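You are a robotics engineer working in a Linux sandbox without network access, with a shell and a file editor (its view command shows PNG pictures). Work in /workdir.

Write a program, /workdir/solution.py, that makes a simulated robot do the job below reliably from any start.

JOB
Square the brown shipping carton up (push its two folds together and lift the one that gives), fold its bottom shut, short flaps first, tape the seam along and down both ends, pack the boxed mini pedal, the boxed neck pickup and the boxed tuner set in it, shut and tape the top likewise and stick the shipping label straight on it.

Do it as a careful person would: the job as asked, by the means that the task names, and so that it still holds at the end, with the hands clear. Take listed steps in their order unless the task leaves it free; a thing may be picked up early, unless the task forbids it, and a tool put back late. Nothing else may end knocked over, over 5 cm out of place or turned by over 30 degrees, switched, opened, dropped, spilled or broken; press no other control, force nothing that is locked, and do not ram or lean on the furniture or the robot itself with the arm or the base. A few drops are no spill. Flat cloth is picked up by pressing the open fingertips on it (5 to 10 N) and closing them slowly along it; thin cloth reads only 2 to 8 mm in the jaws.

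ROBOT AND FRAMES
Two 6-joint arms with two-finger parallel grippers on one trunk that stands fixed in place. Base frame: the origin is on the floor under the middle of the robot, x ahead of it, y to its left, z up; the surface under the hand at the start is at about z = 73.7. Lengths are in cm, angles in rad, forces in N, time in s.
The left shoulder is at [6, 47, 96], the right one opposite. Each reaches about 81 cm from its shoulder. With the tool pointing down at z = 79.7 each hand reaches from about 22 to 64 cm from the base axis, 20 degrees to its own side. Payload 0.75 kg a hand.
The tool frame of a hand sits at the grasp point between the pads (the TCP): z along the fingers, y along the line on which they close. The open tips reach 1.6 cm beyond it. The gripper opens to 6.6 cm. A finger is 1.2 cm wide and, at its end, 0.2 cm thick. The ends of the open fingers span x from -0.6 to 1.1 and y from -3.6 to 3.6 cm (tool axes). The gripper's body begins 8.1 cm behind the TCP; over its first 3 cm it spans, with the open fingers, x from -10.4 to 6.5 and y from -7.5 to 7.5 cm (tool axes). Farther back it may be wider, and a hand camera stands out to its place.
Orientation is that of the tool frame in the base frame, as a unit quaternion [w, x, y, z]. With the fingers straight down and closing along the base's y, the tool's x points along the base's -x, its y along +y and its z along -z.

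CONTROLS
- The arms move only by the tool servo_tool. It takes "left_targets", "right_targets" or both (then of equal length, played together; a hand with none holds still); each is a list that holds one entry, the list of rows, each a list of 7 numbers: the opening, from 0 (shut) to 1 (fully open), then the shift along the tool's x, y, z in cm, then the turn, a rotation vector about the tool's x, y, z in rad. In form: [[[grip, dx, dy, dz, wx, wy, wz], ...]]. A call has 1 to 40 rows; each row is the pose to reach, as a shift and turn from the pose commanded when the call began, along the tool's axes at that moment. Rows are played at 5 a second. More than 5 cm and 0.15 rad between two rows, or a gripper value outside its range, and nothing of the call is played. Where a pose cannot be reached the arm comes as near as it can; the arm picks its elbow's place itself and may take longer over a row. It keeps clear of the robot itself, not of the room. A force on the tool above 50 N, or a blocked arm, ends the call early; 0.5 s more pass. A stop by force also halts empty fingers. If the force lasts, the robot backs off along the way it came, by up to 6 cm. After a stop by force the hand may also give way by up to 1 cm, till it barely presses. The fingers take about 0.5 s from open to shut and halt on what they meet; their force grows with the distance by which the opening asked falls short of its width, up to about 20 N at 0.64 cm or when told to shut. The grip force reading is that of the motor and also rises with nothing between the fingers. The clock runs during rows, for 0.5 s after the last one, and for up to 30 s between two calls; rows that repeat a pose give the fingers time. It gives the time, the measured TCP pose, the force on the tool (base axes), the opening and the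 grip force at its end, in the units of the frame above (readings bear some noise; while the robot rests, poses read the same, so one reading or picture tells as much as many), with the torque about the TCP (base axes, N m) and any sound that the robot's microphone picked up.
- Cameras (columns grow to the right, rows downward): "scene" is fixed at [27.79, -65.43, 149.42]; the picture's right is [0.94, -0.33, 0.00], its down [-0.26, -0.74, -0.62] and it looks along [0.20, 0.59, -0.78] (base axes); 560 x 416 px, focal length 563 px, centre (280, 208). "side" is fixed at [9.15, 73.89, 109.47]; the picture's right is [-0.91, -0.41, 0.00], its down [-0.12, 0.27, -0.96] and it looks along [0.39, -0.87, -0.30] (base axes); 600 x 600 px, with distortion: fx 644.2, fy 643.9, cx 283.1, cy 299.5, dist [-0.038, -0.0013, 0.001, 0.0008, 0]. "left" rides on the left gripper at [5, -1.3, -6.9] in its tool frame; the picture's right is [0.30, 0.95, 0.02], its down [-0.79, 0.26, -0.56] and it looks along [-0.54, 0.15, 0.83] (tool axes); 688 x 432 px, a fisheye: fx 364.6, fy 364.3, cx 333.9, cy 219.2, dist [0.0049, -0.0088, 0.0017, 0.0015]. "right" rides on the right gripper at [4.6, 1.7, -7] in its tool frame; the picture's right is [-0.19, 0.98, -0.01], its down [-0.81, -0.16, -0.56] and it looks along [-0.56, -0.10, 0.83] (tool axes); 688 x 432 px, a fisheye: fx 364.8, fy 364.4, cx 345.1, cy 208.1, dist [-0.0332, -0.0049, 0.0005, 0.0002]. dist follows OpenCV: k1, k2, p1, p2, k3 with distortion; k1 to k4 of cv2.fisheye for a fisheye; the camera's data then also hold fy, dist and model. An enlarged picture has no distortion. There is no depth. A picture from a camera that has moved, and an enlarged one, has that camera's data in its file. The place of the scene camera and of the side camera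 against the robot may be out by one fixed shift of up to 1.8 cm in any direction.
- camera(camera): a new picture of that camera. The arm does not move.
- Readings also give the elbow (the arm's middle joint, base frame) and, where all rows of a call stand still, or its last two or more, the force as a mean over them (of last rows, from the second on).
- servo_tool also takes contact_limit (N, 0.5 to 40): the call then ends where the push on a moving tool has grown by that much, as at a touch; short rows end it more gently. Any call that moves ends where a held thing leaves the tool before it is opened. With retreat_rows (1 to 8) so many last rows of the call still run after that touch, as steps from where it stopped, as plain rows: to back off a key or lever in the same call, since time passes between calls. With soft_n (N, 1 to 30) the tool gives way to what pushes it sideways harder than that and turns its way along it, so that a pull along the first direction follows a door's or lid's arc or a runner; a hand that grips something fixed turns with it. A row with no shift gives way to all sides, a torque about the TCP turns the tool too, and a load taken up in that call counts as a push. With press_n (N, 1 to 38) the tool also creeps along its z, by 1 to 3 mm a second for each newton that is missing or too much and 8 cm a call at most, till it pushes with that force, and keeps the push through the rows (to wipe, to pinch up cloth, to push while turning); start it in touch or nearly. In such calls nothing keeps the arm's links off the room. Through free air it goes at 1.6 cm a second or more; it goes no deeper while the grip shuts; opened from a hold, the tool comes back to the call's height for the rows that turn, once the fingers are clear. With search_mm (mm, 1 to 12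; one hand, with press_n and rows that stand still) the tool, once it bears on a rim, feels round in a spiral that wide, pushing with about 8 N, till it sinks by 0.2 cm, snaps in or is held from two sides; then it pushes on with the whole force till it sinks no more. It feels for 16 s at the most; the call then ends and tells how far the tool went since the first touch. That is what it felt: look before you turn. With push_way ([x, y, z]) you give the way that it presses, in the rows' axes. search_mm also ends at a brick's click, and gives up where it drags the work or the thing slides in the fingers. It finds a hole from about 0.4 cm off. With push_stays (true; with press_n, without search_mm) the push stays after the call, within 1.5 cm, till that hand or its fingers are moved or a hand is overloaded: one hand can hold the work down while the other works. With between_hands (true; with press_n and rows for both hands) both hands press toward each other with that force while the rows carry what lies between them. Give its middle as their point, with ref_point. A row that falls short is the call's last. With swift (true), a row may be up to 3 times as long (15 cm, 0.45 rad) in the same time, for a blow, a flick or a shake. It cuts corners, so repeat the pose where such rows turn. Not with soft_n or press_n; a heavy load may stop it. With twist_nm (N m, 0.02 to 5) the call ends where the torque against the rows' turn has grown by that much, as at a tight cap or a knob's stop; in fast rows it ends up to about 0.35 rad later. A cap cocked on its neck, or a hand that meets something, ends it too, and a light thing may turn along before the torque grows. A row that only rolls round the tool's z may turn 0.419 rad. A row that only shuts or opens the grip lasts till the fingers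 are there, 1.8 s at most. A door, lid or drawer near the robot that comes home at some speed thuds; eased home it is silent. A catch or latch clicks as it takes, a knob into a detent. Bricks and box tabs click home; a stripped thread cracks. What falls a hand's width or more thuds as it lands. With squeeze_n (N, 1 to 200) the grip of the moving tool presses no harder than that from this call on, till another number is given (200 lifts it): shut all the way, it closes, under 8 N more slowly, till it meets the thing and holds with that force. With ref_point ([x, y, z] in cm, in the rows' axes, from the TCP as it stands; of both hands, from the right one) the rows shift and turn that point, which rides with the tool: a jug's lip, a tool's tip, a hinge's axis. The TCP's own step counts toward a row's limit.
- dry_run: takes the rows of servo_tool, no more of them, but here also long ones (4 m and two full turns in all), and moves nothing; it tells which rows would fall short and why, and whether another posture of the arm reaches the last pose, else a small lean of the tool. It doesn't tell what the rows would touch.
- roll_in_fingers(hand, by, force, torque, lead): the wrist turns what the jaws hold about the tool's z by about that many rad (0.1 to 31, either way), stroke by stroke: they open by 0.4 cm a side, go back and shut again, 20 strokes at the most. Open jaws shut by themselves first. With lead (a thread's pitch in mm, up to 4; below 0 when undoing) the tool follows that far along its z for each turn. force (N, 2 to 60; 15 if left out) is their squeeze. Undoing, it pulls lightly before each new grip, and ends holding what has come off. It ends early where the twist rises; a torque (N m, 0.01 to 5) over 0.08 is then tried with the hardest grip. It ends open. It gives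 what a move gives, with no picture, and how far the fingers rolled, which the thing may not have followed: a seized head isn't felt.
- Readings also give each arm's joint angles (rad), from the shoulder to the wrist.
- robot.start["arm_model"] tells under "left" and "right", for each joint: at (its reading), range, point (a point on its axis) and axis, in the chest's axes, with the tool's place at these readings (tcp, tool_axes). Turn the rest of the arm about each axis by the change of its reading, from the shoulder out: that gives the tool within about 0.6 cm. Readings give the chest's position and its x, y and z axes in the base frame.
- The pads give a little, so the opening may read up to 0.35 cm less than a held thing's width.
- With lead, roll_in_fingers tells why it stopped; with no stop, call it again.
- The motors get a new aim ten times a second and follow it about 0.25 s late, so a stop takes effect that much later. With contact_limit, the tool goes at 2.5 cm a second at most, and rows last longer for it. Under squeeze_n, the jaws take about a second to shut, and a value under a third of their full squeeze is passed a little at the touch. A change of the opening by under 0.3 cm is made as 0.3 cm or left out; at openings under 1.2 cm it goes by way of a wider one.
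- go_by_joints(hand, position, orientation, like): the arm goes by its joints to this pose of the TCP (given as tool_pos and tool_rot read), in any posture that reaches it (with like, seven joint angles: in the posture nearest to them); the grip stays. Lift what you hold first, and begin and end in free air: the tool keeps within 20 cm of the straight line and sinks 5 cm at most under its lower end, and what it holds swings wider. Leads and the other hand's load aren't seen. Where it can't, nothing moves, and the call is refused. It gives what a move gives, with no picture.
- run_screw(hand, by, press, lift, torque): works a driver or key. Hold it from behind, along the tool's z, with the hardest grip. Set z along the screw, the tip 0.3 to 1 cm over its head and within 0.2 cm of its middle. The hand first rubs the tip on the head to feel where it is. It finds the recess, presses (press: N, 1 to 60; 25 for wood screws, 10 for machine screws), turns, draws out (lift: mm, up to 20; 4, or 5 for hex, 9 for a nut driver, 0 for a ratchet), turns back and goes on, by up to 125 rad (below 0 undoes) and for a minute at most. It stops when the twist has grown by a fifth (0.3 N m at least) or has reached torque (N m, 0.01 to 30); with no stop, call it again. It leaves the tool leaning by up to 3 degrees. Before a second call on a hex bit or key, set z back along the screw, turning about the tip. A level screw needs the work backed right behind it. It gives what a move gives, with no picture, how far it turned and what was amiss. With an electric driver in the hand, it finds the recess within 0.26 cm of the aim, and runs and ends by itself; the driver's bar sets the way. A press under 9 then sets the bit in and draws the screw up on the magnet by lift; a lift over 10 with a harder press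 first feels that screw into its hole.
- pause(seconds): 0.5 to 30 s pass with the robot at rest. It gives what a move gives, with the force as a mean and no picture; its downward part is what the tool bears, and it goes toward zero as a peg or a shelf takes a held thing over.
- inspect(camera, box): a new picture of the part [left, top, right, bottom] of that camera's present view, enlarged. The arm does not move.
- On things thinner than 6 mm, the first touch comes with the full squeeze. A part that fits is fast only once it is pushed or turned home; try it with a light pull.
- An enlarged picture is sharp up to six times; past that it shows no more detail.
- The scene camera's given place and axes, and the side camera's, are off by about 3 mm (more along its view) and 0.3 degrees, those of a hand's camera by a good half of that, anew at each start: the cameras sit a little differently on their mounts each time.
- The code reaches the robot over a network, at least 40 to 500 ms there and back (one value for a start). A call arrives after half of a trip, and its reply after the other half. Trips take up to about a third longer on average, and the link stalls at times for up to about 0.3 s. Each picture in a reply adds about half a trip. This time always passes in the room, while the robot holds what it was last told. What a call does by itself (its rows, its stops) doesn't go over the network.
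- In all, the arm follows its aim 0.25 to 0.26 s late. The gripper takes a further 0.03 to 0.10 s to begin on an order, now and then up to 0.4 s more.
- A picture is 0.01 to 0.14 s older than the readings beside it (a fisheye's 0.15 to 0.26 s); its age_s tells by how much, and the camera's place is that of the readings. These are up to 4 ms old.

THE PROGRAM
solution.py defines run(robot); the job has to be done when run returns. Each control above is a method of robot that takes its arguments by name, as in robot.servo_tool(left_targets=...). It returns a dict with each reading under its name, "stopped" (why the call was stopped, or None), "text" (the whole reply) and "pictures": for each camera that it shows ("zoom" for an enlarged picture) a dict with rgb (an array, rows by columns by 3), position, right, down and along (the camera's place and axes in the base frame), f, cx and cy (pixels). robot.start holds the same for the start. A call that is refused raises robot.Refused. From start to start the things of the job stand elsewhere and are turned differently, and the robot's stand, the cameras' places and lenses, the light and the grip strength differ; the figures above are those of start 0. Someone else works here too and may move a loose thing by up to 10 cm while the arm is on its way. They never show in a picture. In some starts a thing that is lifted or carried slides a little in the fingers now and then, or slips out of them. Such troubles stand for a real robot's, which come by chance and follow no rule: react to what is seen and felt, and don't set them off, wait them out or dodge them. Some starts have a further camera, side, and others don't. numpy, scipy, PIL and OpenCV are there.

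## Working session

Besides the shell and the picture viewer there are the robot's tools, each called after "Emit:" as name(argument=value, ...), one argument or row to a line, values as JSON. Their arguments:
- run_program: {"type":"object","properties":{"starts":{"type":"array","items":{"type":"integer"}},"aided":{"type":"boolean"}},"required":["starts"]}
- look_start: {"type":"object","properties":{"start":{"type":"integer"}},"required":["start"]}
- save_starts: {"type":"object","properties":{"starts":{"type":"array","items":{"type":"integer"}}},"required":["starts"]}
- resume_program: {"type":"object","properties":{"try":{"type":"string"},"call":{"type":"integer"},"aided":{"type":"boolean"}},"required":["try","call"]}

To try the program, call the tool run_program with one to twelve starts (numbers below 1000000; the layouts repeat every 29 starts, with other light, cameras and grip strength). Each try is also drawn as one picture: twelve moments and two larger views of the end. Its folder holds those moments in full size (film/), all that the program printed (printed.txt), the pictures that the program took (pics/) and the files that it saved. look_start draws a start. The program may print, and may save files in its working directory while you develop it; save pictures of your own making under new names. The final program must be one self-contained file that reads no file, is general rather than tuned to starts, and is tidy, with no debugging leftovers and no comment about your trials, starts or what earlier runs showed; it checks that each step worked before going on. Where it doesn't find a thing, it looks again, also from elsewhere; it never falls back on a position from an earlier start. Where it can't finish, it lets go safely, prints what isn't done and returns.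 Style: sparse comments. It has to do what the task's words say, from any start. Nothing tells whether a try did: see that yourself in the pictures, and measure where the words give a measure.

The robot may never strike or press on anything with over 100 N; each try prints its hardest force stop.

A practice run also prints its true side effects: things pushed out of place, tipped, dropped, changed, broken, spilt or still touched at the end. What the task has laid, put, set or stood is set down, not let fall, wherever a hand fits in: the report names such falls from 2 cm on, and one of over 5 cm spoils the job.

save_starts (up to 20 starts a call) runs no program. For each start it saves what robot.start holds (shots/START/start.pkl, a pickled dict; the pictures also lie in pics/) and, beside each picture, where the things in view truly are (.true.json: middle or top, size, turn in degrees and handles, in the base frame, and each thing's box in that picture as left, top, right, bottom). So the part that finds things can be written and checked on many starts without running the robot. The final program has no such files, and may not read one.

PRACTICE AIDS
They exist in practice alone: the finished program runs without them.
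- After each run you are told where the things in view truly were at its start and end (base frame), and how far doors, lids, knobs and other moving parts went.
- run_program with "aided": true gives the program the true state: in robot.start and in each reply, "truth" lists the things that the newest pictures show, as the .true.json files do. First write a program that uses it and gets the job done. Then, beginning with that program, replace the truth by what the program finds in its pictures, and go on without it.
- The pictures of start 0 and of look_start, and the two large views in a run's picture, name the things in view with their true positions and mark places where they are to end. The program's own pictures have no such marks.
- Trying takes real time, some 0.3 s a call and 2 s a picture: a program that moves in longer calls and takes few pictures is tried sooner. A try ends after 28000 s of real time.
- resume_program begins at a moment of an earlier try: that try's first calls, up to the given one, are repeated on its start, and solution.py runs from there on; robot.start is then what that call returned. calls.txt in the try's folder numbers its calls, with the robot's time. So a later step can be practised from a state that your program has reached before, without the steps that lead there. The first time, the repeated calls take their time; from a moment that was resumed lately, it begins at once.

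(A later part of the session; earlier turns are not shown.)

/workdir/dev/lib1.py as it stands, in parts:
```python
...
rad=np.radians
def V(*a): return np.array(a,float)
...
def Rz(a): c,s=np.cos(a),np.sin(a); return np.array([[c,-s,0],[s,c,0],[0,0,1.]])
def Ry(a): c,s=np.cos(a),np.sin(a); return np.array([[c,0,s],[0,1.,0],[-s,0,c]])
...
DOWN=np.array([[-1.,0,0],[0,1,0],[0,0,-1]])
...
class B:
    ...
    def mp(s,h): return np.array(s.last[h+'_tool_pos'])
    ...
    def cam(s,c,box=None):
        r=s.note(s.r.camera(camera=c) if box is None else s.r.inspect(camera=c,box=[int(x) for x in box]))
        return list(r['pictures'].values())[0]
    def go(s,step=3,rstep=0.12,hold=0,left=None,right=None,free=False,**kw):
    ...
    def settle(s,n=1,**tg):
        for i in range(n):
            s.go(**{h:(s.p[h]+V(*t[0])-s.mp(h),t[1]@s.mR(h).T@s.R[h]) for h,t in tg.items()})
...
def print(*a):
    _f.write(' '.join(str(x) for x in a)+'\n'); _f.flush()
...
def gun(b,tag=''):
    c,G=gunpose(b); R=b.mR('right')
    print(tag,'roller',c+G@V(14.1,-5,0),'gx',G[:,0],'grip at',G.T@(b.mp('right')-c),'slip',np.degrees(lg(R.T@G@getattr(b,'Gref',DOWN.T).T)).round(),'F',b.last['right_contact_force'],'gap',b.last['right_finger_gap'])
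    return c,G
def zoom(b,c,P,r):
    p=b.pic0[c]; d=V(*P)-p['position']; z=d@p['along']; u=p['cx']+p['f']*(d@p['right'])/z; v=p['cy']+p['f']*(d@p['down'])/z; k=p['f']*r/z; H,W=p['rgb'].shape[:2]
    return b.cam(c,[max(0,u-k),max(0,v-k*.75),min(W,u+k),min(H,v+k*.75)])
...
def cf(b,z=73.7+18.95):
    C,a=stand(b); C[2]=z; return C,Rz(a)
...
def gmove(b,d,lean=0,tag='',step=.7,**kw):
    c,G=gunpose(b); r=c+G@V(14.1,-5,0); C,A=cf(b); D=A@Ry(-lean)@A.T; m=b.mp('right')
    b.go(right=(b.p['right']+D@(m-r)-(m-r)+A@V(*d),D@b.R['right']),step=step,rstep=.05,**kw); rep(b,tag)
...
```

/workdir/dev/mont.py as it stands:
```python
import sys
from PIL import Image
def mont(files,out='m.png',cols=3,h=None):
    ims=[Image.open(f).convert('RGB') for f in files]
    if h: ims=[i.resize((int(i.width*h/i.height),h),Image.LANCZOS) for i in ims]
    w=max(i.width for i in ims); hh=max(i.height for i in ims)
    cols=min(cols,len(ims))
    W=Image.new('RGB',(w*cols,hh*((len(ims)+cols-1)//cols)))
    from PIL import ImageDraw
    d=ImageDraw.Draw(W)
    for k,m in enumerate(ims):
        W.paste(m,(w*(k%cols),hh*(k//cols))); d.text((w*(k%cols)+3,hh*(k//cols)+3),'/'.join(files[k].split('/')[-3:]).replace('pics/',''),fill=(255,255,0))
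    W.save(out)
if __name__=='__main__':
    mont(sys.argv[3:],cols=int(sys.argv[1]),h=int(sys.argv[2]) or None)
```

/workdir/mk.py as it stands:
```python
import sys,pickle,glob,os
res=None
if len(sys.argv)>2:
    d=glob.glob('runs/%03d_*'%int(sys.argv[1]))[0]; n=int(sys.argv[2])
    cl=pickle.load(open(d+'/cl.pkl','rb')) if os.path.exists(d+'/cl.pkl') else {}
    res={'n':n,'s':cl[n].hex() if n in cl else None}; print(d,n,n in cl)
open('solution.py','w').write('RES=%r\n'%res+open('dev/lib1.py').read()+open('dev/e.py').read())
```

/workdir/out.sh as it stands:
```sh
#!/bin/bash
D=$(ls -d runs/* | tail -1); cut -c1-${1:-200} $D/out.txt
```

Emit:
resume_program(
  try="027_start2",
  call=142,
  aided=true,
)

```text
start 2: the program ran to its end; ended at 238 s after 35 calls; force stops 0; side effects: ship box back bottom is still touched; ship gun is still touched; picture: runs/031_start2/film.png
truly, at the start (base frame, cm): brown shipping carton middle [42.6, -10.9, 73.9], turned -100.0 degrees; boxed mini pedal middle [33.5, 19.7, 75.9], turned -99.0 degrees; brown shipping carton inside top [38.2, -10.1, 82.6], turned -100.0 degrees; boxed neck pickup middle [50.5, 23.7, 75.6], turned 85.0 degrees; boxed tuner set middle [41.8, 20.6, 75.7], turned 70.0 degrees; shipping label middle [61.8, 20.1, 81.3], turned -74.0 degrees; brown shipping carton left bottom flap middle [34.3, -5.8, 74.6], turned to 0.0 degrees (shut 90.0, open 0.0); brown shipping carton front bottom flap middle [33.3, -9.2, 73.9], turned to 0.0 degrees (shut 90.0, open 0.0); brown shipping carton left wall middle [43.2, -7.4, 74.6], turned to 2.0 degrees (shut 90.0, open 0.0); brown shipping carton back bottom flap middle [30.3, -25.9, 74.9], turned to 0.0 degrees (shut 90.0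, open 0.0); brown shipping carton right bottom flap middle [30.0, -29.4, 74.2], turned to -0.0 degrees (shut 90.0, open 0.0); brown shipping carton back wall middle [39.5, -27.6, 74.9], turned to 178.0 degrees (shut 90.0, open 0.0); brown shipping carton left top flap middle [52.0, -9.1, 74.6], turned to 0.0 degrees (shut 90.0, open 0.0); brown shipping carton front top flap middle [51.8, -12.6, 73.9], turned to 0.0 degrees (shut 90.0, open 0.0); power lead middle [42.6, 35.1, 74.0]; brown shipping carton right wall middle [38.9, -31.1, 74.2], turned to 2.0 degrees (shut 90.0, open 0.0)
truly, at the end (base frame, cm): brown shipping carton middle [34.8, -15.5, 87.4], turned 2.0 degrees; boxed mini pedal middle [33.5, 19.7, 75.9], turned -99.0 degrees; brown shipping carton inside top [34.5, -6.9, 91.9], turned 2.0 degrees; boxed neck pickup middle [50.5, 23.7, 75.6], turned 85.0 degrees; boxed tuner set middle [41.4, 20.9, 75.7], turned 69.0 degrees; shipping label middle [61.8, 20.1, 81.3], turned -74.0 degrees; brown shipping carton back bottom flap middle [34.8, -2.5, 92.5], turned to 90.3 degrees (shut 90.0, open 0.0); brown shipping carton back wall middle [34.7, 1.8, 87.4], turned to 91.4 degrees (shut 90.0, open 0.0); red tape gun middle [17.7, -10.3, 109.2], turned 19.0 degrees; brown shipping carton right bottom flap middle [42.6, -6.5, 92.1], turned to 90.0 degrees (shut 90.0, open 0.0); brown shipping carton front bottom flap middle [34.7, -11.2, 92.5], turned to 90.3 degrees (shut 90.0, open 0.0); brown shipping carton left bottom flap middle [26.9, -7.2, 92.1], turned to 90.0 degrees (shut 90.0, open 0.0); brown shipping carton right wall middle [46.9, -6.5, 87.4], turned to 88.6 degrees (shut 90.0, open 0.0); brown shipping carton back top flap middle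 [34.7, 1.7, 78.0], turned to 1.8 degrees (shut 90.0, open 0.0); brown shipping carton left wall middle [22.5, -7.2, 87.4], turned to 88.6 degrees (shut 90.0, open 0.0); brown shipping carton right top flap middle [46.9, -6.5, 78.4], turned to 0.0 degrees (shut 90.0, open 0.0)
truly, parts that move: brown shipping carton left bottom flap turns from 90 (shut) to 0 (open) degrees: 0 at the start, 0 to 90 on the way, 90 at the end; brown shipping carton front bottom flap turns from 90 (shut) to 0 (open) degrees: 0 at the start, 0 to 90.3 on the way, 90.3 at the end; brown shipping carton left wall turns from 90 (shut) to 0 (open) degrees: 2 at the start, 2 to 88.9 on the way, 88.6 at the end; brown shipping carton back bottom flap turns from 90 (shut) to 0 (open) degrees: 0 at the start, 0 to 90.3 on the way, 90.3 at the end; brown shipping carton right bottom flap turns from 90 (shut) to 0 (open) degrees: -0 at the start, -0 to 90 on the way, 90 at the end; brown shipping carton back wall turns from 90 (shut) to 0 (open) degrees: 178 at the start, 91.1 to 178 on the way, 91.4 at the end; brown shipping carton left top flap turns from 90 (shut) to 0 (open) degrees: 0 at the start, 0 to 0 on the way, 0 at the end; brown shipping carton front top flap turns from 90 (shut) to 0 (open) degrees: 0 at the start, 0 to 0 on the way, 0 at the end
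```

```bash
cd /workdir && cat > tail.sh <<'EOF'
#!/bin/bash
# usage: tail.sh n cols height
D=$(ls -d runs/* | tail -1); python3 dev/mont.py $2 $3 $(ls $D/pics/*.png | tail -$1)
EOF
chmod +x tail.sh; ./out.sh 230; ./tail.sh 2 2 500
```

```text
p carton [35.5, -15.5, 87.4] 2.0 90 bbf=90.3 fbf=89.8 lbf=90 lw=88.7 rbf=90
lean roller [13.4 -0.2 -5.6] rot [-0.  8. -2.] C [35.4 -6.8] l e=[ 0.9 -0.2  1.1] F=[ 3. -8. 14.] r e=[ 0.5 -0.7 -1.1] F=[-16.  -8.  -7.]
in roller [13.5 -0.1 -6.5] rot [-1.  8. -7.] C [35.4 -6.8] l e=[ 0.9 -0.2  1.1] F=[ 4. -8. 15.] r e=[ 1.1 -0.8 -2. ] F=[19.  6. -2.]
in roller [13.7 -0.4 -7.4] rot [-1.  6. -5.] C [35.4 -6.8] l e=[ 0.9 -0.2  1.1] F=[ 4. -8. 15.] r e=[ 1.4 -1.  -2.7] F=[26.  9. -5.]
in roller [13.4 -0.3 -7.3] rot [ 0.  5. -6.] C [35.4 -6.8] l e=[ 0.9 -0.2  1.1] F=[ 5. -7. 15.] r e=[ 1.7 -1.3 -2.6] F=[26.  9. -4.]
in roller [13.5 -0.4 -7.3] rot [ 0.  5. -3.] C [34.8 -7.2] l e=[ 0.4 -0.4  1.1] F=[ 2. -9. 15.] r e=[ 1.9 -1.5 -2.6] F=[25.  8. -4.]
up roller [13.7  0.  -7. ] rot [ 0.  5. -7.] C [34.8 -7.2] l e=[ 0.4 -0.4  1.1] F=[ 2. -9. 15.] r e=[ 1.9 -1.5 -3.2] F=[  6.   1. -12.]
up roller [13.5 -0.2 -6.1] rot [ 0.  5. -3.] C [34.8 -7.2] l e=[ 0.4 -0.4  1.1] F=[ 3. -9. 14.] r e=[ 1.9 -1.4 -3.3] F=[  7.   2. -12.]
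  ! ['heard: rip']
up roller [13.7  0.3 -5.1] rot [ 0.  5. -7.] C [34.8 -7.2] l e=[ 0.4 -0.4  1.1] F=[ 3. -9. 14.] r e=[ 1.9 -1.2 -3.3] F=[  7.   1. -12.]
up roller [13.6  0.1 -4.2] rot [ 0.  5. -4.] C [34.8 -7.2] l e=[ 0.4 -0.4  1.1] F=[ 3. -8. 14.] r e=[ 1.9 -1.2 -3.4] F=[  6.   1. -12.]
  ! ['heard: rip']
up roller [13.6  0.3 -3. ] rot [ 1.  6. -5.] C [34.8 -7.2] l e=[ 0.4 -0.4  1.1] F=[ 3. -9. 15.] r e=[ 2.  -1.1 -3.3] F=[  6.   0. -12.]
up roller [13.6  0.3 -2.2] rot [ 1.  6. -5.] C [34.8 -7.2] l e=[ 0.4 -0.4  1.1] F=[ 3. -8. 14.] r e=[ 1.9 -1.  -3.4] F=[  7.   1. -12.]
up roller [13.6  0.5 -1. ] rot [ 1.  6. -5.] C [34.8 -7.2] l e=[ 0.4 -0.4  1.1] F=[ 2. -9. 14.] r e=[ 1.9 -1.  -3.1] F=[  3.  -1. -11.]
  ! ['heard: rip']
up roller [13.2  1.2  0.5] rot [  1.   7. -10.] C [34.8 -7.2] l e=[ 0.4 -0.4  1.1] F=[ 3. -9. 14.] r e=[ 1.8 -0.9 -2.7] F=[ 6.  1. -7.]
over roller [9.  1.9 1.4] rot [ 2.  4. -5.] C [34.8 -7.1] l e=[ 0.4 -0.4  1.1] F=[ 2. -8. 16.] r e=[ 0.8  0.  -1.7] F=[18.  8.  2.]
over roller [8.2 1.9 1.3] rot [ 4. -3. -2.] C [34.8 -7.1] l e=[ 0.4 -0.4  1.1] F=[ 2. -8. 14.] r e=[ 0.8 -0.3 -0.4] F=[12.  5.  6.]
on roller [5.5 1.8 1.4] rot [ 5. -2. -4.] C [34.8 -7.1] l e=[ 0.4 -0.4  1.1] F=[ 3. -8. 15.] r e=[ 0.3  0.1 -0.2] F=[11.  7.  5.]
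  ! ['heard: snap, rip']
on roller [3.5 1.2 1.3] rot [ 6. -2. -3.] C [34.8 -7.1] l e=[ 0.4 -0.4  1.1] F=[ 2. -8. 15.] r e=[ 0.4  0.2 -0. ] F=[11.  6.  6.]
on roller [1.7 0.6 1.5] rot [ 7. -2. -4.] C [34.8 -7.1] l e=[ 0.4 -0.4  1.1] F=[ 3. -9. 14.] r e=[ 0.5 -0.1  0.1] F=[10.  5.  6.]
p carton [34.8, -15.8, 87.4] 2.0 90 bbf=90.3 fbf=90.3 lbf=90 lw=88.6 rbf=90
== mark  164
  ! ['heard: rip']
left moved carton [34.8, -15.3, 87.4] 2.0 90 bbf=90.3 btf=3.4 fbf=90.3 lbf=90 lw=88.6 rbf=90
on roller [-0.3 -0.1  1.4] rot [  7. -12.  -3.] C [34.8 -6.8] l e=[ 0.4 -0.4  1.4] F=[ 4. -2. 13.] r e=[ 0.5 -0.1 -0.1] F=[10.  6.  5.]
  ! ['heard: rip']
on roller [-2.6  0.5  1.4] rot [  8. -21.  -2.] C [34.8 -6.8] l e=[ 0.4 -0.4  1.4] F=[ 3. -2. 14.] r e=[ 0.3  0.1 -0.6] F=[9. 6. 3.]
  ! ['heard: rip']
on roller [-5.1  0.8  1.5] rot [  9. -29.  -0.] C [34.8 -6.8] l e=[ 0.4 -0.4  1.4] F=[ 3. -2. 13.] r e=[ 0.2  0.3 -0.9] F=[9. 8. 0.]
on roller [-7.1  0.9  2.1] rot [ 11. -38.  -0.] C [34.8 -6.8] l e=[ 0.4 -0.4  1.4] F=[ 3. -2. 13.] r e=[ 0.2  0.3 -1. ] F=[ 8.  9. -3.]
  CLIP right 2.3 end 0.0 [ 1.34 -0.55  2.52 -3.03  0.31 -0.81]
  ! ['right hand out of reach, approached as far as the arm can: row 7 (row 7: joint 4 at its end (1 is at the shoulder); short by 0.3 cm and 0.052 rad)']
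on roller [-8.1  0.9  3.4] rot [ 12. -49.   2.] C [34.8 -6.8] l e=[ 0.4 -0.4  1.4] F=[ 4. -2. 13.] r e=[ 0.3  0.3 -1. ] F=[ 3. 11. -2.]
  ! ['right hand out of reach, approached as far as the arm can: row 2 (row 2: joint 4 at its end (1 is at the shoulder); short by 0.9 cm and 0.017 rad)']
on roller [-8.2  0.9  3.4] rot [ 13. -50.   3.] C [34.8 -6.8] l e=[ 0.4 -0.4  1.4] F=[ 3. -2. 13.] r e=[4.1 0.8 0.6] F=[ 5. 10. -6.]
  ! ['right hand out of reach, approached as far as the arm can: row 2 (row 2: joint 4 at its end (1 is at the shoulder); short by 0.8 cm and 0.017 rad)']
on roller [-8.3  0.9  3.4] rot [ 13. -51.   3.] C [34.8 -6.8] l e=[ 0.4 -0.4  1.4] F=[ 2. -2. 13.] r e=[7.7 1.2 2.4] F=[ 4. 10. -1.]
  ! ['right hand out of reach, approached as far as the arm can: row 2 (row 2: joint 4 at its end (1 is at the shoulder); short by 1.0 cm and 0.017 rad)']
on roller [-8.9  0.8  3.7] rot [ 13. -51.   4.] C [34.8 -6.8] l e=[ 0.4 -0.4  1.4] F=[ 3. -1. 13.] r e=[9.3 1.5 2.7] F=[ 4. 11. -5.]
  ! ['right hand out of reach, approached as far as the arm can: row 2 (row 2: joint 4 at its end (1 is at the shoulder); short by 1.0 cm and 0.0 rad)']
on roller [-9.1  0.8  4. ] rot [ 14. -51.   4.] C [34.8 -6.8] l e=[ 0.4 -0.4  1.4] F=[ 2. -2. 14.] r e=[10.9  1.8  2.8] F=[ 5. 12. -5.]
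  ! ['right hand out of reach, approached as far as the arm can: row 2 (row 2: joint 4 at its end (1 is at the shoulder); short by 0.8 cm and 0.0 rad)']
on roller [-9.5  0.4  4.2] rot [ 13. -52.   5.] C [34.8 -6.8] l e=[ 0.4 -0.4  1.4] F=[ 3. -2. 13.] r e=[12.5  2.   3. ] F=[ 2. 12. -5.]
== mark  177
```

View /workdir/m.png

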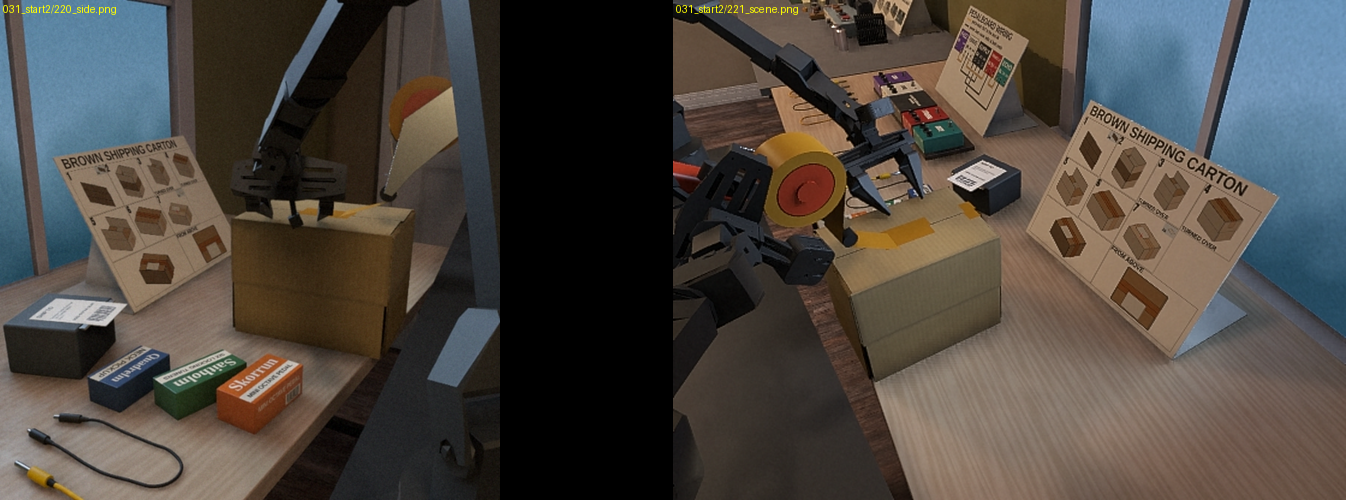

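```bash
cd /workdir && cat > dev/e.py <<'EOF'
def run(robot):
    b=B(robot); z0=73.7; tip=V(.25,0,1.6); b.pic0={c:b.cam(c) for c in('scene',)}
    C,A=cf(b); zoom(b,'scene',C+V(3,0,0),15)
    R=Rz(-2.0)@Ry(-.3)@DOWN
    b.go(left=[(b.p['left']+V(0,0,6),),([55,3,99],R,1)],free=True); b.cam('left')
EOF
python3 mk.py 31 177
```

```text
runs/031_start2 177 True
```

Emit:
resume_program(
  try="031_start2",
  call=177,
  aided=true,
)

```text
start 2: the program ran to its end; ended at 241 s after 4 calls; force stops 0; side effects: ship gun is still touched; picture: runs/032_start2/film.png
truly, at the start (base frame, cm): brown shipping carton middle [42.6, -10.9, 73.9], turned -100.0 degrees; boxed mini pedal middle [33.5, 19.7, 75.9], turned -99.0 degrees; brown shipping carton inside top [38.2, -10.1, 82.6], turned -100.0 degrees; boxed neck pickup middle [50.5, 23.7, 75.6], turned 85.0 degrees; boxed tuner set middle [41.8, 20.6, 75.7], turned 70.0 degrees; shipping label middle [61.8, 20.1, 81.3], turned -74.0 degrees; brown shipping carton left bottom flap middle [34.3, -5.8, 74.6], turned to 0.0 degrees (shut 90.0, open 0.0); brown shipping carton front bottom flap middle [33.3, -9.2, 73.9], turned to 0.0 degrees (shut 90.0, open 0.0); brown shipping carton left wall middle [43.2, -7.4, 74.6], turned to 2.0 degrees (shut 90.0, open 0.0); brown shipping carton back bottom flap middle [30.3, -25.9, 74.9], turned to 0.0 degrees (shut 90.0, open 0.0); brown shipping carton right bottom flap middle [30.0, -29.4, 74.2], turned to -0.0 degrees (shut 90.0, open 0.0); brown shipping carton back wall middle [39.5, -27.6, 74.9], turned to 178.0 degrees (shut 90.0, open 0.0); brown shipping carton left top flap middle [52.0, -9.1, 74.6], turned to 0.0 degrees (shut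 90.0, open 0.0); brown shipping carton front top flap middle [51.8, -12.6, 73.9], turned to 0.0 degrees (shut 90.0, open 0.0); power lead middle [42.6, 35.1, 74.0]; brown shipping carton right wall middle [38.9, -31.1, 74.2], turned to 2.0 degrees (shut 90.0, open 0.0)
truly, at the end (base frame, cm): brown shipping carton middle [34.8, -15.5, 87.4], turned 2.0 degrees; boxed mini pedal middle [33.5, 19.7, 75.9], turned -99.0 degrees; brown shipping carton inside top [34.5, -6.9, 91.9], turned 2.0 degrees; boxed neck pickup middle [50.5, 23.7, 75.6], turned 85.0 degrees; boxed tuner set middle [41.4, 20.9, 75.7], turned 69.0 degrees; shipping label middle [61.8, 20.1, 81.3], turned -74.0 degrees; red tape gun middle [17.7, -10.3, 109.2], turned 19.0 degrees; brown shipping carton right bottom flap middle [42.6, -6.5, 92.1], turned to 90.0 degrees (shut 90.0, open 0.0); brown shipping carton right wall middle [46.9, -6.5, 87.4], turned to 88.6 degrees (shut 90.0, open 0.0); brown shipping carton back wall middle [34.7, 1.8, 87.4], turned to 91.4 degrees (shut 90.0, open 0.0); brown shipping carton back bottom flap middle [34.8, -2.5, 92.5], turned to 90.3 degrees (shut 90.0, open 0.0); brown shipping carton right top flap middle [46.9, -6.5, 78.4], turned to 0.0 degrees (shut 90.0, open 0.0); brown shipping carton back top flap middle [34.7, 1.7, 78.0], turned to 1.8 degrees (shut 90.0, open 0.0); brown shipping carton left bottom flap middle [26.9, -7.2, 92.1], turned to 90.0 degrees (shut 90.0, open 0.0); brown shipping carton front bottom flap middle [34.7, -11.2, 92.5], turned to 90.2 degrees (shut 90.0, open 0.0); brown shipping carton left wall middle [22.5, -7.2, 87.4], turned to 88.6 degrees (shut 90.0, open 0.0)
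truly, parts that move: brown shipping carton left bottom flap turns from 90 (shut) to 0 (open) degrees: 0 at the start, 0 to 90 on the way, 90 at the end; brown shipping carton front bottom flap turns from 90 (shut) to 0 (open) degrees: 0 at the start, 0 to 90.3 on the way, 90.2 at the end; brown shipping carton left wall turns from 90 (shut) to 0 (open) degrees: 2 at the start, 2 to 88.9 on the way, 88.6 at the end; brown shipping carton back bottom flap turns from 90 (shut) to 0 (open) degrees: 0 at the start, 0 to 90.3 on the way, 90.3 at the end; brown shipping carton right bottom flap turns from 90 (shut) to 0 (open) degrees: -0 at the start, -0 to 90 on the way, 90 at the end; brown shipping carton back wall turns from 90 (shut) to 0 (open) degrees: 178 at the start, 91.1 to 178 on the way, 91.4 at the end; brown shipping carton left top flap turns from 90 (shut) to 0 (open) degrees: 0 at the start, 0 to 0 on the way, 0 at the end; brown shipping carton front top flap turns from 90 (shut) to 0 (open) degrees: 0 at the start, 0 to 0 on the way, 0 at the end
```

```bash
cd /workdir && ./out.sh 230; ./tail.sh 2 2 500
```

```text
  CLIP left 7.5 end 7.5 [-0.64  1.    0.28 -0.3   1.79  1.28]
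```

View /workdir/m.png

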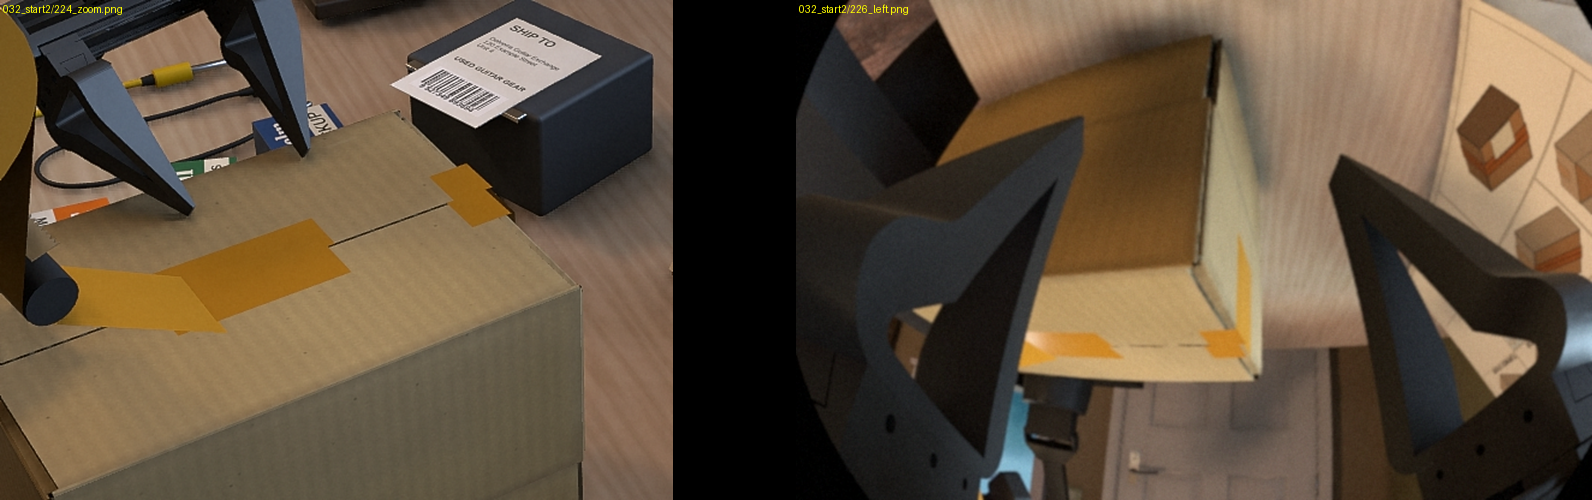

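```bash
cd /workdir && cat > dev/e.py <<'EOF'
def run(robot):
    b=B(robot); z0=73.7; tip=V(.25,0,1.6); b.pic0={c:b.cam(c) for c in('side',)}; b.cam('left')
    for i in range(9):
        gmove(b,(0,0,-.3),-.14,'lean')
        if 'snap' in b.last['text']: break
    C,A=cf(b); zoom(b,'side',C+V(7,0,2),8)
    gmove(b,(0,0,6),0,'up'); zoom(b,'side',C+V(7,0,2),8)
EOF
python3 mk.py 29 166
```

```text
runs/029_start2 166 True
```

Emit:
resume_program(
  try="029_start2",
  call=166,
  aided=true,
)

```text
start 2: the program ran to its end; ended at 233 s after 14 calls; force stops 0; side effects: ship box back bottom is still touched; ship box front bottom is still touched; ship gun is still touched; picture: runs/033_start2/film.png
truly, at the start (base frame, cm): brown shipping carton middle [42.6, -10.9, 73.9], turned -100.0 degrees; boxed mini pedal middle [33.5, 19.7, 75.9], turned -99.0 degrees; brown shipping carton inside top [38.2, -10.1, 82.6], turned -100.0 degrees; boxed neck pickup middle [50.5, 23.7, 75.6], turned 85.0 degrees; boxed tuner set middle [41.8, 20.6, 75.7], turned 70.0 degrees; shipping label middle [61.8, 20.1, 81.3], turned -74.0 degrees; brown shipping carton left bottom flap middle [34.3, -5.8, 74.6], turned to 0.0 degrees (shut 90.0, open 0.0); brown shipping carton front bottom flap middle [33.3, -9.2, 73.9], turned to 0.0 degrees (shut 90.0, open 0.0); brown shipping carton left wall middle [43.2, -7.4, 74.6], turned to 2.0 degrees (shut 90.0, open 0.0); brown shipping carton back bottom flap middle [30.3, -25.9, 74.9], turned to 0.0 degrees (shut 90.0, open 0.0); brown shipping carton right bottom flap middle [30.0, -29.4, 74.2], turned to -0.0 degrees (shut 90.0, open 0.0); brown shipping carton back wall middle [39.5, -27.6,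 74.9], turned to 178.0 degrees (shut 90.0, open 0.0); brown shipping carton left top flap middle [52.0, -9.1, 74.6], turned to 0.0 degrees (shut 90.0, open 0.0); brown shipping carton front top flap middle [51.8, -12.6, 73.9], turned to 0.0 degrees (shut 90.0, open 0.0); power lead middle [42.6, 35.1, 74.0]; brown shipping carton right wall middle [38.9, -31.1, 74.2], turned to 2.0 degrees (shut 90.0, open 0.0)
truly, at the end (base frame, cm): brown shipping carton middle [32.5, -16.8, 87.3], turned -1.0 degrees; boxed mini pedal middle [33.5, 19.7, 75.9], turned -99.0 degrees; brown shipping carton inside top [32.6, -8.1, 91.8], turned -1.0 degrees; boxed neck pickup middle [50.5, 23.7, 75.6], turned 85.0 degrees; boxed tuner set middle [41.4, 20.9, 75.7], turned 69.0 degrees; shipping label middle [61.8, 20.1, 81.3], turned -74.0 degrees; brown shipping carton back bottom flap middle [33.0, -3.7, 92.4], turned to 90.4 degrees (shut 90.0, open 0.0); brown shipping carton left bottom flap middle [24.9, -8.0, 91.9], turned to 92.1 degrees (shut 90.0, open 0.0); brown shipping carton front bottom flap middle [32.5, -12.5, 92.4], turned to 90.4 degrees (shut 90.0, open 0.0); red tape gun middle [53.2, -8.6, 96.7], turned -175.0 degrees; brown shipping carton back wall middle [33.1, 0.6, 87.4], turned to 91.1 degrees (shut 90.0, open 0.0); brown shipping carton right bottom flap middle [40.6, -8.2, 91.8], turned to 92.7 degrees (shut 90.0, open 0.0); brown shipping carton left wall middle [20.6, -7.8, 87.4], turned to 88.9 degrees (shut 90.0, open 0.0); brown shipping carton right wall middle [44.9, -8.3, 87.4], turned to 88.9 degrees (shut 90.0, open 0.0); brown shipping carton back top flap middle [33.1, 1.0, 78.0], turned to -5.3 degrees (shut 90.0, open 0.0); brown shipping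 carton left top flap middle [20.6, -7.8, 78.4], turned to 0.0 degrees (shut 90.0, open 0.0)
truly, parts that move: brown shipping carton left bottom flap turns from 90 (shut) to 0 (open) degrees: 0 at the start, 0 to 92.1 on the way, 92.1 at the end; brown shipping carton front bottom flap turns from 90 (shut) to 0 (open) degrees: 0 at the start, 0 to 90.4 on the way, 90.4 at the end; brown shipping carton left wall turns from 90 (shut) to 0 (open) degrees: 2 at the start, 2 to 88.9 on the way, 88.9 at the end; brown shipping carton back bottom flap turns from 90 (shut) to 0 (open) degrees: 0 at the start, 0 to 90.5 on the way, 90.4 at the end; brown shipping carton right bottom flap turns from 90 (shut) to 0 (open) degrees: -0 at the start, -0 to 93.1 on the way, 92.7 at the end; brown shipping carton back wall turns from 90 (shut) to 0 (open) degrees: 178 at the start, 91.1 to 178 on the way, 91.1 at the end; brown shipping carton left top flap turns from 90 (shut) to 0 (open) degrees: 0 at the start, 0 to 0 on the way, 0 at the end; brown shipping carton front top flap turns from 90 (shut) to 0 (open) degrees: 0 at the start, 0 to 0 on the way, 0 at the end
```

```bash
cd /workdir && ./out.sh 230; ./tail.sh 2 2 450
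```

```text
  ! ['heard: rip']
lean roller [3.3 1.  1.3] rot [ 2.  8. -1.] C [35.6 -6.6] l e=[1.2 0.1 0.8] F=[ 4. -8. 12.] r e=[ 0.1 -0.3  1.1] F=[-8. -4.  5.]
lean roller [2.3 0.8 1.3] rot [ 0. 19. -4.] C [35.6 -6.6] l e=[1.2 0.1 0.8] F=[ 6. -8. 11.] r e=[-0.1 -0.2  1.1] F=[-10.  -5.   3.]
  ! ['heard: rip']
lean roller [1.7 0.4 1.3] rot [-3. 30. -6.] C [35.6 -6.6] l e=[1.2 0.1 0.8] F=[ 4. -8. 12.] r e=[-0.2 -0.1  1. ] F=[-12.  -5.   4.]
lean roller [1.3 0.1 1.4] rot [-6. 40. -7.] C [35.6 -6.6] l e=[1.2 0.1 0.8] F=[ 5. -8. 10.] r e=[-0.3  0.1  1. ] F=[-15.  -6.   4.]
lean roller [1.8 0.1 2.5] rot [-6. 46. -6.] C [35.6 -6.6] l e=[1.2 0.1 0.8] F=[ 5. -8. 10.] r e=[-0.4  0.1  3. ] F=[-10.  -3.  15.]
lean roller [2.1 0.2 4.4] rot [-6. 57. -8.] C [35.6 -6.6] l e=[1.2 0.1 0.8] F=[ 5. -9. 10.] r e=[ 0.1 -0.3  4.4] F=[-13.  -4.  20.]
lean roller [3.5 0.7 6.5] rot [ -4.  72. -10.] C [35.6 -6.6] l e=[1.2 0.  0.8] F=[ 4. -8. 10.] r e=[ 1.7 -1.4  5.2] F=[-11.  -2.  22.]
lean roller [6.1 1.  8.8] rot [ -9.  89. -11.] C [34.  -7.5] l e=[-0.4 -0.7  0.7] F=[ 2. -9. 10.] r e=[ 2.3 -1.7  4.3] F=[-9. -2. 22.]
  CLIP right 3.9 end 3.9 [0.38 1.25 0.41 1.35 1.42 2.86]
  ! ['heard: snap']
lean roller [7.8 0.7 8.8] rot [-12.  96. -10.] C [33. -8.] l e=[-1.3 -1.1  0.7] F=[-1. -9. 11.] r e=[ 2.7 -2.7  2. ] F=[-4. -1. 11.]
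  CLIP right 0.9 end 0.4 [0.38 1.17 0.28 1.33 1.46 3.02]
up roller [ 6.  -0.4  7.8] rot [-17.  84.  -8.] C [32.8 -8.1] l e=[-1.6 -1.2  0.7] F=[-1. -7. 11.] r e=[ 1.4 -1.5 -1.2] F=[-4. -3. -2.]
```

View /workdir/m.png

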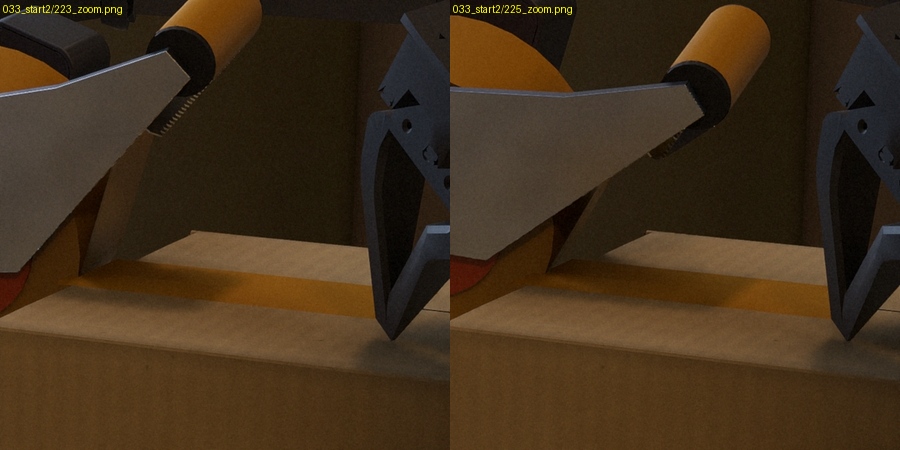

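```bash
cd /workdir && cat > dev/e.py <<'EOF'
def run(robot):
    b=B(robot); z0=73.7; tip=V(.25,0,1.6); b.pic0={c:b.cam(c) for c in('side',)}; b.cam('left')
    gmove(b,(-1.5,0,.3),0,'on'); gmove(b,(0,0,-2.4),0,'dn'); gmove(b,(-1,0,0),0,'on')
    for i in range(11):
        gmove(b,(.3,0,-.2),-.14 if i<3 else -.06,'lean')
        if 'snap' in b.last['text']: break
    C,A=cf(b); zoom(b,'side',C+V(9,0,2),8)
    gmove(b,(0,0,6),0,'up'); zoom(b,'side',C+V(9,0,2),8)
EOF
python3 mk.py 27 151
```

```text
runs/027_start2 151 True
```

Emit:
resume_program(
  try="027_start2",
  call=151,
  aided=true,
)

```text
start 2: the program ran to its end; ended at 217 s after 15 calls; force stops 0; side effects: ship box back bottom is still touched; ship box front bottom is still touched; ship gun is still touched; picture: runs/034_start2/film.png
truly, at the start (base frame, cm): brown shipping carton middle [42.6, -10.9, 73.9], turned -100.0 degrees; boxed mini pedal middle [33.5, 19.7, 75.9], turned -99.0 degrees; brown shipping carton inside top [38.2, -10.1, 82.6], turned -100.0 degrees; boxed neck pickup middle [50.5, 23.7, 75.6], turned 85.0 degrees; boxed tuner set middle [41.8, 20.6, 75.7], turned 70.0 degrees; shipping label middle [61.8, 20.1, 81.3], turned -74.0 degrees; brown shipping carton left bottom flap middle [34.3, -5.8, 74.6], turned to 0.0 degrees (shut 90.0, open 0.0); brown shipping carton front bottom flap middle [33.3, -9.2, 73.9], turned to 0.0 degrees (shut 90.0, open 0.0); brown shipping carton left wall middle [43.2, -7.4, 74.6], turned to 2.0 degrees (shut 90.0, open 0.0); brown shipping carton back bottom flap middle [30.3, -25.9, 74.9], turned to 0.0 degrees (shut 90.0, open 0.0); brown shipping carton right bottom flap middle [30.0, -29.4, 74.2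], turned to -0.0 degrees (shut 90.0, open 0.0); brown shipping carton back wall middle [39.5, -27.6, 74.9], turned to 178.0 degrees (shut 90.0, open 0.0); brown shipping carton left top flap middle [52.0, -9.1, 74.6], turned to 0.0 degrees (shut 90.0, open 0.0); brown shipping carton front top flap middle [51.8, -12.6, 73.9], turned to 0.0 degrees (shut 90.0, open 0.0); power lead middle [42.6, 35.1, 74.0]; brown shipping carton right wall middle [38.9, -31.1, 74.2], turned to 2.0 degrees (shut 90.0, open 0.0)
truly, at the end (base frame, cm): brown shipping carton middle [35.8, -15.3, 87.4], turned 2.0 degrees; boxed mini pedal middle [33.5, 19.7, 75.9], turned -99.0 degrees; brown shipping carton inside top [35.5, -6.6, 91.9], turned 2.0 degrees; boxed neck pickup middle [50.5, 23.7, 75.6], turned 85.0 degrees; boxed tuner set middle [41.4, 20.9, 75.7], turned 69.0 degrees; shipping label middle [61.8, 20.1, 81.3], turned -74.0 degrees; brown shipping carton back bottom flap middle [35.6, -2.2, 92.6], turned to 88.9 degrees (shut 90.0, open 0.0); brown shipping carton left bottom flap middle [27.8, -7.0, 92.1], turned to 90.0 degrees (shut 90.0, open 0.0); brown shipping carton front bottom flap middle [35.7, -10.9, 92.4], turned to 90.3 degrees (shut 90.0, open 0.0); red tape gun middle [56.1, -8.7, 101.3], turned -172.0 degrees; brown shipping carton back wall middle [35.4, 2.1, 87.4], turned to 91.1 degrees (shut 90.0, open 0.0); brown shipping carton right bottom flap middle [43.5, -6.2, 92.1], turned to 90.2 degrees (shut 90.0, open 0.0); brown shipping carton left wall middle [23.4, -7.1, 87.4], turned to 88.9 degrees (shut 90.0, open 0.0); brown shipping carton right wall middle [47.8, -6.0, 87.4], turned to 88.9 degrees (shut 90.0, open 0.0); brown shipping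 carton back top flap middle [35.4, 1.9, 78.0], turned to 2.2 degrees (shut 90.0, open 0.0); brown shipping carton left top flap middle [23.4, -7.1, 78.4], turned to 0.0 degrees (shut 90.0, open 0.0)
truly, parts that move: brown shipping carton left bottom flap turns from 90 (shut) to 0 (open) degrees: 0 at the start, 0 to 90 on the way, 90 at the end; brown shipping carton front bottom flap turns from 90 (shut) to 0 (open) degrees: 0 at the start, 0 to 90.3 on the way, 90.3 at the end; brown shipping carton left wall turns from 90 (shut) to 0 (open) degrees: 2 at the start, 2 to 88.9 on the way, 88.9 at the end; brown shipping carton back bottom flap turns from 90 (shut) to 0 (open) degrees: 0 at the start, 0 to 90.3 on the way, 88.9 at the end; brown shipping carton right bottom flap turns from 90 (shut) to 0 (open) degrees: -0 at the start, -0 to 90.2 on the way, 90.2 at the end; brown shipping carton back wall turns from 90 (shut) to 0 (open) degrees: 178 at the start, 91.1 to 178 on the way, 91.1 at the end; brown shipping carton left top flap turns from 90 (shut) to 0 (open) degrees: 0 at the start, 0 to 0 on the way, 0 at the end; brown shipping carton front top flap turns from 90 (shut) to 0 (open) degrees: 0 at the start, 0 to 0 on the way, 0 at the end
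```

```bash
cd /workdir && ./out.sh 230; ./tail.sh 2 2 450
```

```text
on roller [10.9 -0.1  1.7] rot [ 0. -0.  4.] C [35.6 -6.5] l e=[1.2 0.1 0.8] F=[ 5. -8. 12.] r e=[ 0.7 -0.  -2.4] F=[20.  9.  0.]
  ! ['heard: rip']
dn roller [10.8  0.9  1.3] rot [ 2. -1. -3.] C [35.6 -6.6] l e=[1.2 0.1 0.8] F=[ 6. -8. 11.] r e=[ 0.5 -0.  -0.5] F=[15.  6.  6.]
on roller [10.   0.7  1.3] rot [ 2. -1. -2.] C [35.6 -6.6] l e=[1.2 0.1 0.8] F=[ 5. -8. 12.] r e=[ 0.7 -0.2 -0.5] F=[15.  6.  6.]
  ! ['heard: rip']
lean roller [9.7 0.8 1.3] rot [ 1.  8. -4.] C [35.6 -6.6] l e=[1.2 0.1 0.8] F=[ 4. -8. 11.] r e=[-0.1 -0.1 -0.2] F=[-13.  -6.  -3.]
  ! ['heard: rip']
lean roller [9.8 0.7 1.3] rot [ 0. 17. -4.] C [35.6 -6.6] l e=[1.2 0.1 0.8] F=[ 4. -8. 11.] r e=[-0.2  0.  -0. ] F=[-18.  -6.  -3.]
lean roller [10.2  0.7  1.3] rot [-1. 27. -7.] C [35.6 -6.6] l e=[1.2 0.1 0.8] F=[ 4. -8. 11.] r e=[-0.1 -0.   0.1] F=[-22.  -8.  -3.]
  CLIP right 0.5 end 0.5 [0.39 0.99 0.28 1.15 1.32 2.52]
lean roller [10.4  0.2  1.4] rot [ 0. 31. -8.] C [35.6 -6.6] l e=[1.2 0.1 0.8] F=[ 4. -8. 12.] r e=[ 0.1 -0.1  0.4] F=[-7. -1.  4.]
  CLIP right 1.1 end 1.1 [0.38 1.02 0.28 1.17 1.34 2.55]
  ! ['heard: rip']
lean roller [ 8.7 -1.1  1.4] rot [ -4.  38. -10.] C [35.6 -6.6] l e=[1.2 0.1 0.8] F=[ 4. -8. 11.] r e=[ 0.   0.  -0.2] F=[9. 5. 4.]
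  CLIP right 1.0 end 1.0 [0.37 1.04 0.28 1.18 1.36 2.58]
lean roller [ 8.2 -1.6  1.4] rot [ -5.  41. -10.] C [35.6 -6.6] l e=[1.2 0.1 0.8] F=[ 4. -7. 11.] r e=[ 0.3 -0.4  0.6] F=[-8. -2.  5.]
  CLIP right 1.0 end 1.0 [0.36 1.07 0.28 1.2  1.37 2.61]
  ! ['heard: snap']
lean roller [ 7.5 -1.9  1.4] rot [-6. 44. -9.] C [35.6 -6.6] l e=[1.2 0.1 0.8] F=[ 4. -8. 12.] r e=[-0.1  0.3  1. ] F=[-1.  3.  7.]
  CLIP right 1.9 end 1.9 [0.36 0.97 0.28 1.18 1.41 2.7 ]
up roller [ 7.2 -2.8  1.6] rot [ -8.  42. -10.] C [35.6 -6.6] l e=[1.2 0.1 0.8] F=[ 4. -8. 11.] r e=[ 0.8  0.2 -3.6] F=[ 10.   5. -10.]
```

View /workdir/m.png

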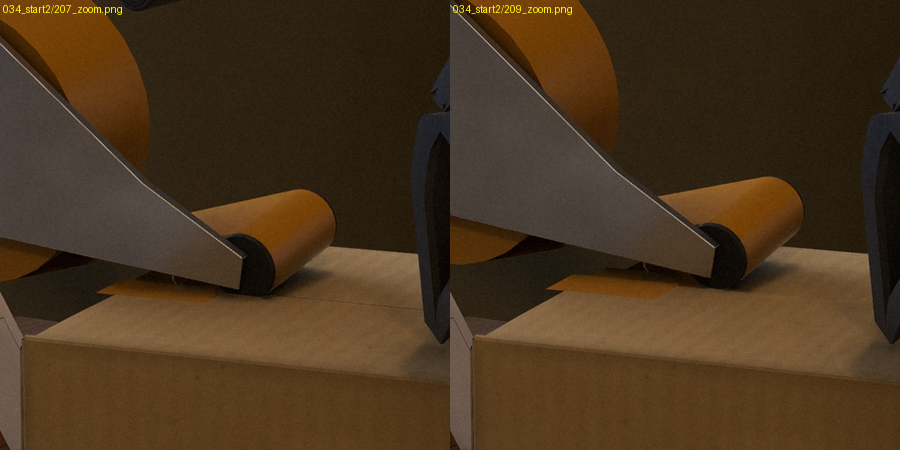

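```bash
cd /workdir && cat > dev/e.py <<'EOF'
def run(robot):
    b=B(robot); z0=73.7; tip=V(.25,0,1.6)
    for t,x,h in((0,-5,.25),(.4,-4.5,.45),(.6,-5,.6),(.8,-6,.7),(-.35,-7,.4)):
        b.go(right=([42,-45,97],DOWN,.7),free=True); b.cam('right')
        g=b.T['red tape gun']; G=Rz(rad(g['yaw'])); gc=V(*g['centre'][:2],z0); R=G@Ry(-t)@DOWN; b.Gref=R.T@G
        P=gc+G@V(x,-1.75,h)-R@tip
        b.go(right=[(P+V(0,0,8),R,.7),(P+V(0,0,1),R,.7)],step=2.5)
        b.settle(right=(P+V(0,0,.5),R)); b.settle(right=(P,R)); print(t,x,b.mp('right')-P)
        b.go(right=(None,None,0),hold=3); gun(b,'grip')
        b.go(right=(b.p['right']+V(0,0,17),),step=1.5,hold=5); gun(b,'up'); b.cam('right')
        b.go(right=(b.p['right']-V(0,0,17),),step=1.5); b.go(right=(None,None,.7),hold=2); b.go(right=(b.p['right']+V(0,0,8),))
EOF
python3 mk.py
```

```text
(no output)
```

Emit:
run_program(
  starts=[2],
  aided=true,
)

```text
start 2: the program ran to its end; ended at 96 s after 55 calls; force stops 5, the hardest at 54 N; side effects: none; picture: runs/035_start2/film.png
truly, at the start (base frame, cm): brown shipping carton middle [42.6, -10.9, 73.9], turned -100.0 degrees; boxed mini pedal middle [33.5, 19.7, 75.9], turned -99.0 degrees; brown shipping carton inside top [38.2, -10.1, 82.6], turned -100.0 degrees; boxed neck pickup middle [50.5, 23.7, 75.6], turned 85.0 degrees; boxed tuner set middle [41.8, 20.6, 75.7], turned 70.0 degrees; shipping label middle [61.8, 20.1, 81.3], turned -74.0 degrees; brown shipping carton left bottom flap middle [34.3, -5.8, 74.6], turned to 0.0 degrees (shut 90.0, open 0.0); brown shipping carton front bottom flap middle [33.3, -9.2, 73.9], turned to 0.0 degrees (shut 90.0, open 0.0); brown shipping carton left wall middle [43.2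, -7.4, 74.6], turned to 2.0 degrees (shut 90.0, open 0.0); brown shipping carton back bottom flap middle [30.3, -25.9, 74.9], turned to 0.0 degrees (shut 90.0, open 0.0); brown shipping carton right bottom flap middle [30.0, -29.4, 74.2], turned to -0.0 degrees (shut 90.0, open 0.0); brown shipping carton back wall middle [39.5, -27.6, 74.9], turned to 178.0 degrees (shut 90.0, open 0.0); brown shipping carton left top flap middle [52.0, -9.1, 74.6], turned to 0.0 degrees (shut 90.0, open 0.0); brown shipping carton front top flap middle [51.8, -12.6, 73.9], turned to 0.0 degrees (shut 90.0, open 0.0); power lead middle [42.6, 35.1, 74.0]; brown shipping carton right wall middle [38.9, -31.1, 74.2], turned to 2.0 degrees (shut 90.0, open 0.0)
truly, at the end (base frame, cm): brown shipping carton middle [42.6, -10.5, 73.9], turned -103.0 degrees; boxed mini pedal middle [33.5, 19.7, 75.9], turned -99.0 degrees; brown shipping carton inside top [38.3, -9.5, 82.6], turned -103.0 degrees; boxed neck pickup middle [50.5, 23.7, 75.6], turned 85.0 degrees; boxed tuner set middle [41.8, 20.6, 75.7], turned 70.0 degrees; shipping label middle [61.8, 20.1, 81.3], turned -74.0 degrees; red tape gun middle [51.4, -46.7, 76.7], turned 22.0 degrees; brown shipping carton right top flap middle [46.8, -32.5, 74.2], turned to -0.0 degrees (shut 90.0, open 0.0); brown shipping carton back top flap middle [48.0, -29.2, 74.9], turned to 0.4 degrees (shut 90.0, open 0.0); brown shipping carton right wall middle [38.0, -30.5, 74.2], turned to 2.0 degrees (shut 90.0, open 0.0); brown shipping carton back wall middle [38.8, -27.1, 74.9], turned to 178.0 degrees (shut 90.0, open 0.0); brown shipping carton right bottom flap middle [29.3, -28.5, 74.2], turned to -0.0 degrees (shut 90.0, open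 0.0); brown shipping carton back bottom flap middle [29.7, -25.0, 74.9], turned to 0.0 degrees (shut 90.0, open 0.0); power lead middle [42.6, 35.1, 74.0]; brown shipping carton front top flap middle [51.8, -12.6, 73.9], turned to 0.0 degrees (shut 90.0, open 0.0); brown shipping carton left bottom flap middle [34.6, -5.1, 74.6], turned to 0.0 degrees (shut 90.0, open 0.0)
truly, parts that move: brown shipping carton left bottom flap turns from 90 (shut) to 0 (open) degrees: 0 at the start, 0 to 0 on the way, 0 at the end; brown shipping carton front bottom flap turns from 90 (shut) to 0 (open) degrees: 0 at the start, 0 to 0 on the way, 0 at the end; brown shipping carton left wall turns from 90 (shut) to 0 (open) degrees: 2 at the start, 2 to 2 on the way, 2 at the end; brown shipping carton back bottom flap turns from 90 (shut) to 0 (open) degrees: 0 at the start, 0 to 0 on the way, 0 at the end; brown shipping carton right bottom flap turns from 90 (shut) to 0 (open) degrees: -0 at the start, -0 to -0 on the way, -0 at the end; brown shipping carton back wall turns from 90 (shut) to 0 (open) degrees: 178 at the start, 178 to 178 on the way, 178 at the end; brown shipping carton left top flap turns from 90 (shut) to 0 (open) degrees: 0 at the start, 0 to 0 on the way, 0 at the end; brown shipping carton front top flap turns from 90 (shut) to 0 (open) degrees: 0 at the start, 0 to 0 on the way, 0 at the end
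```

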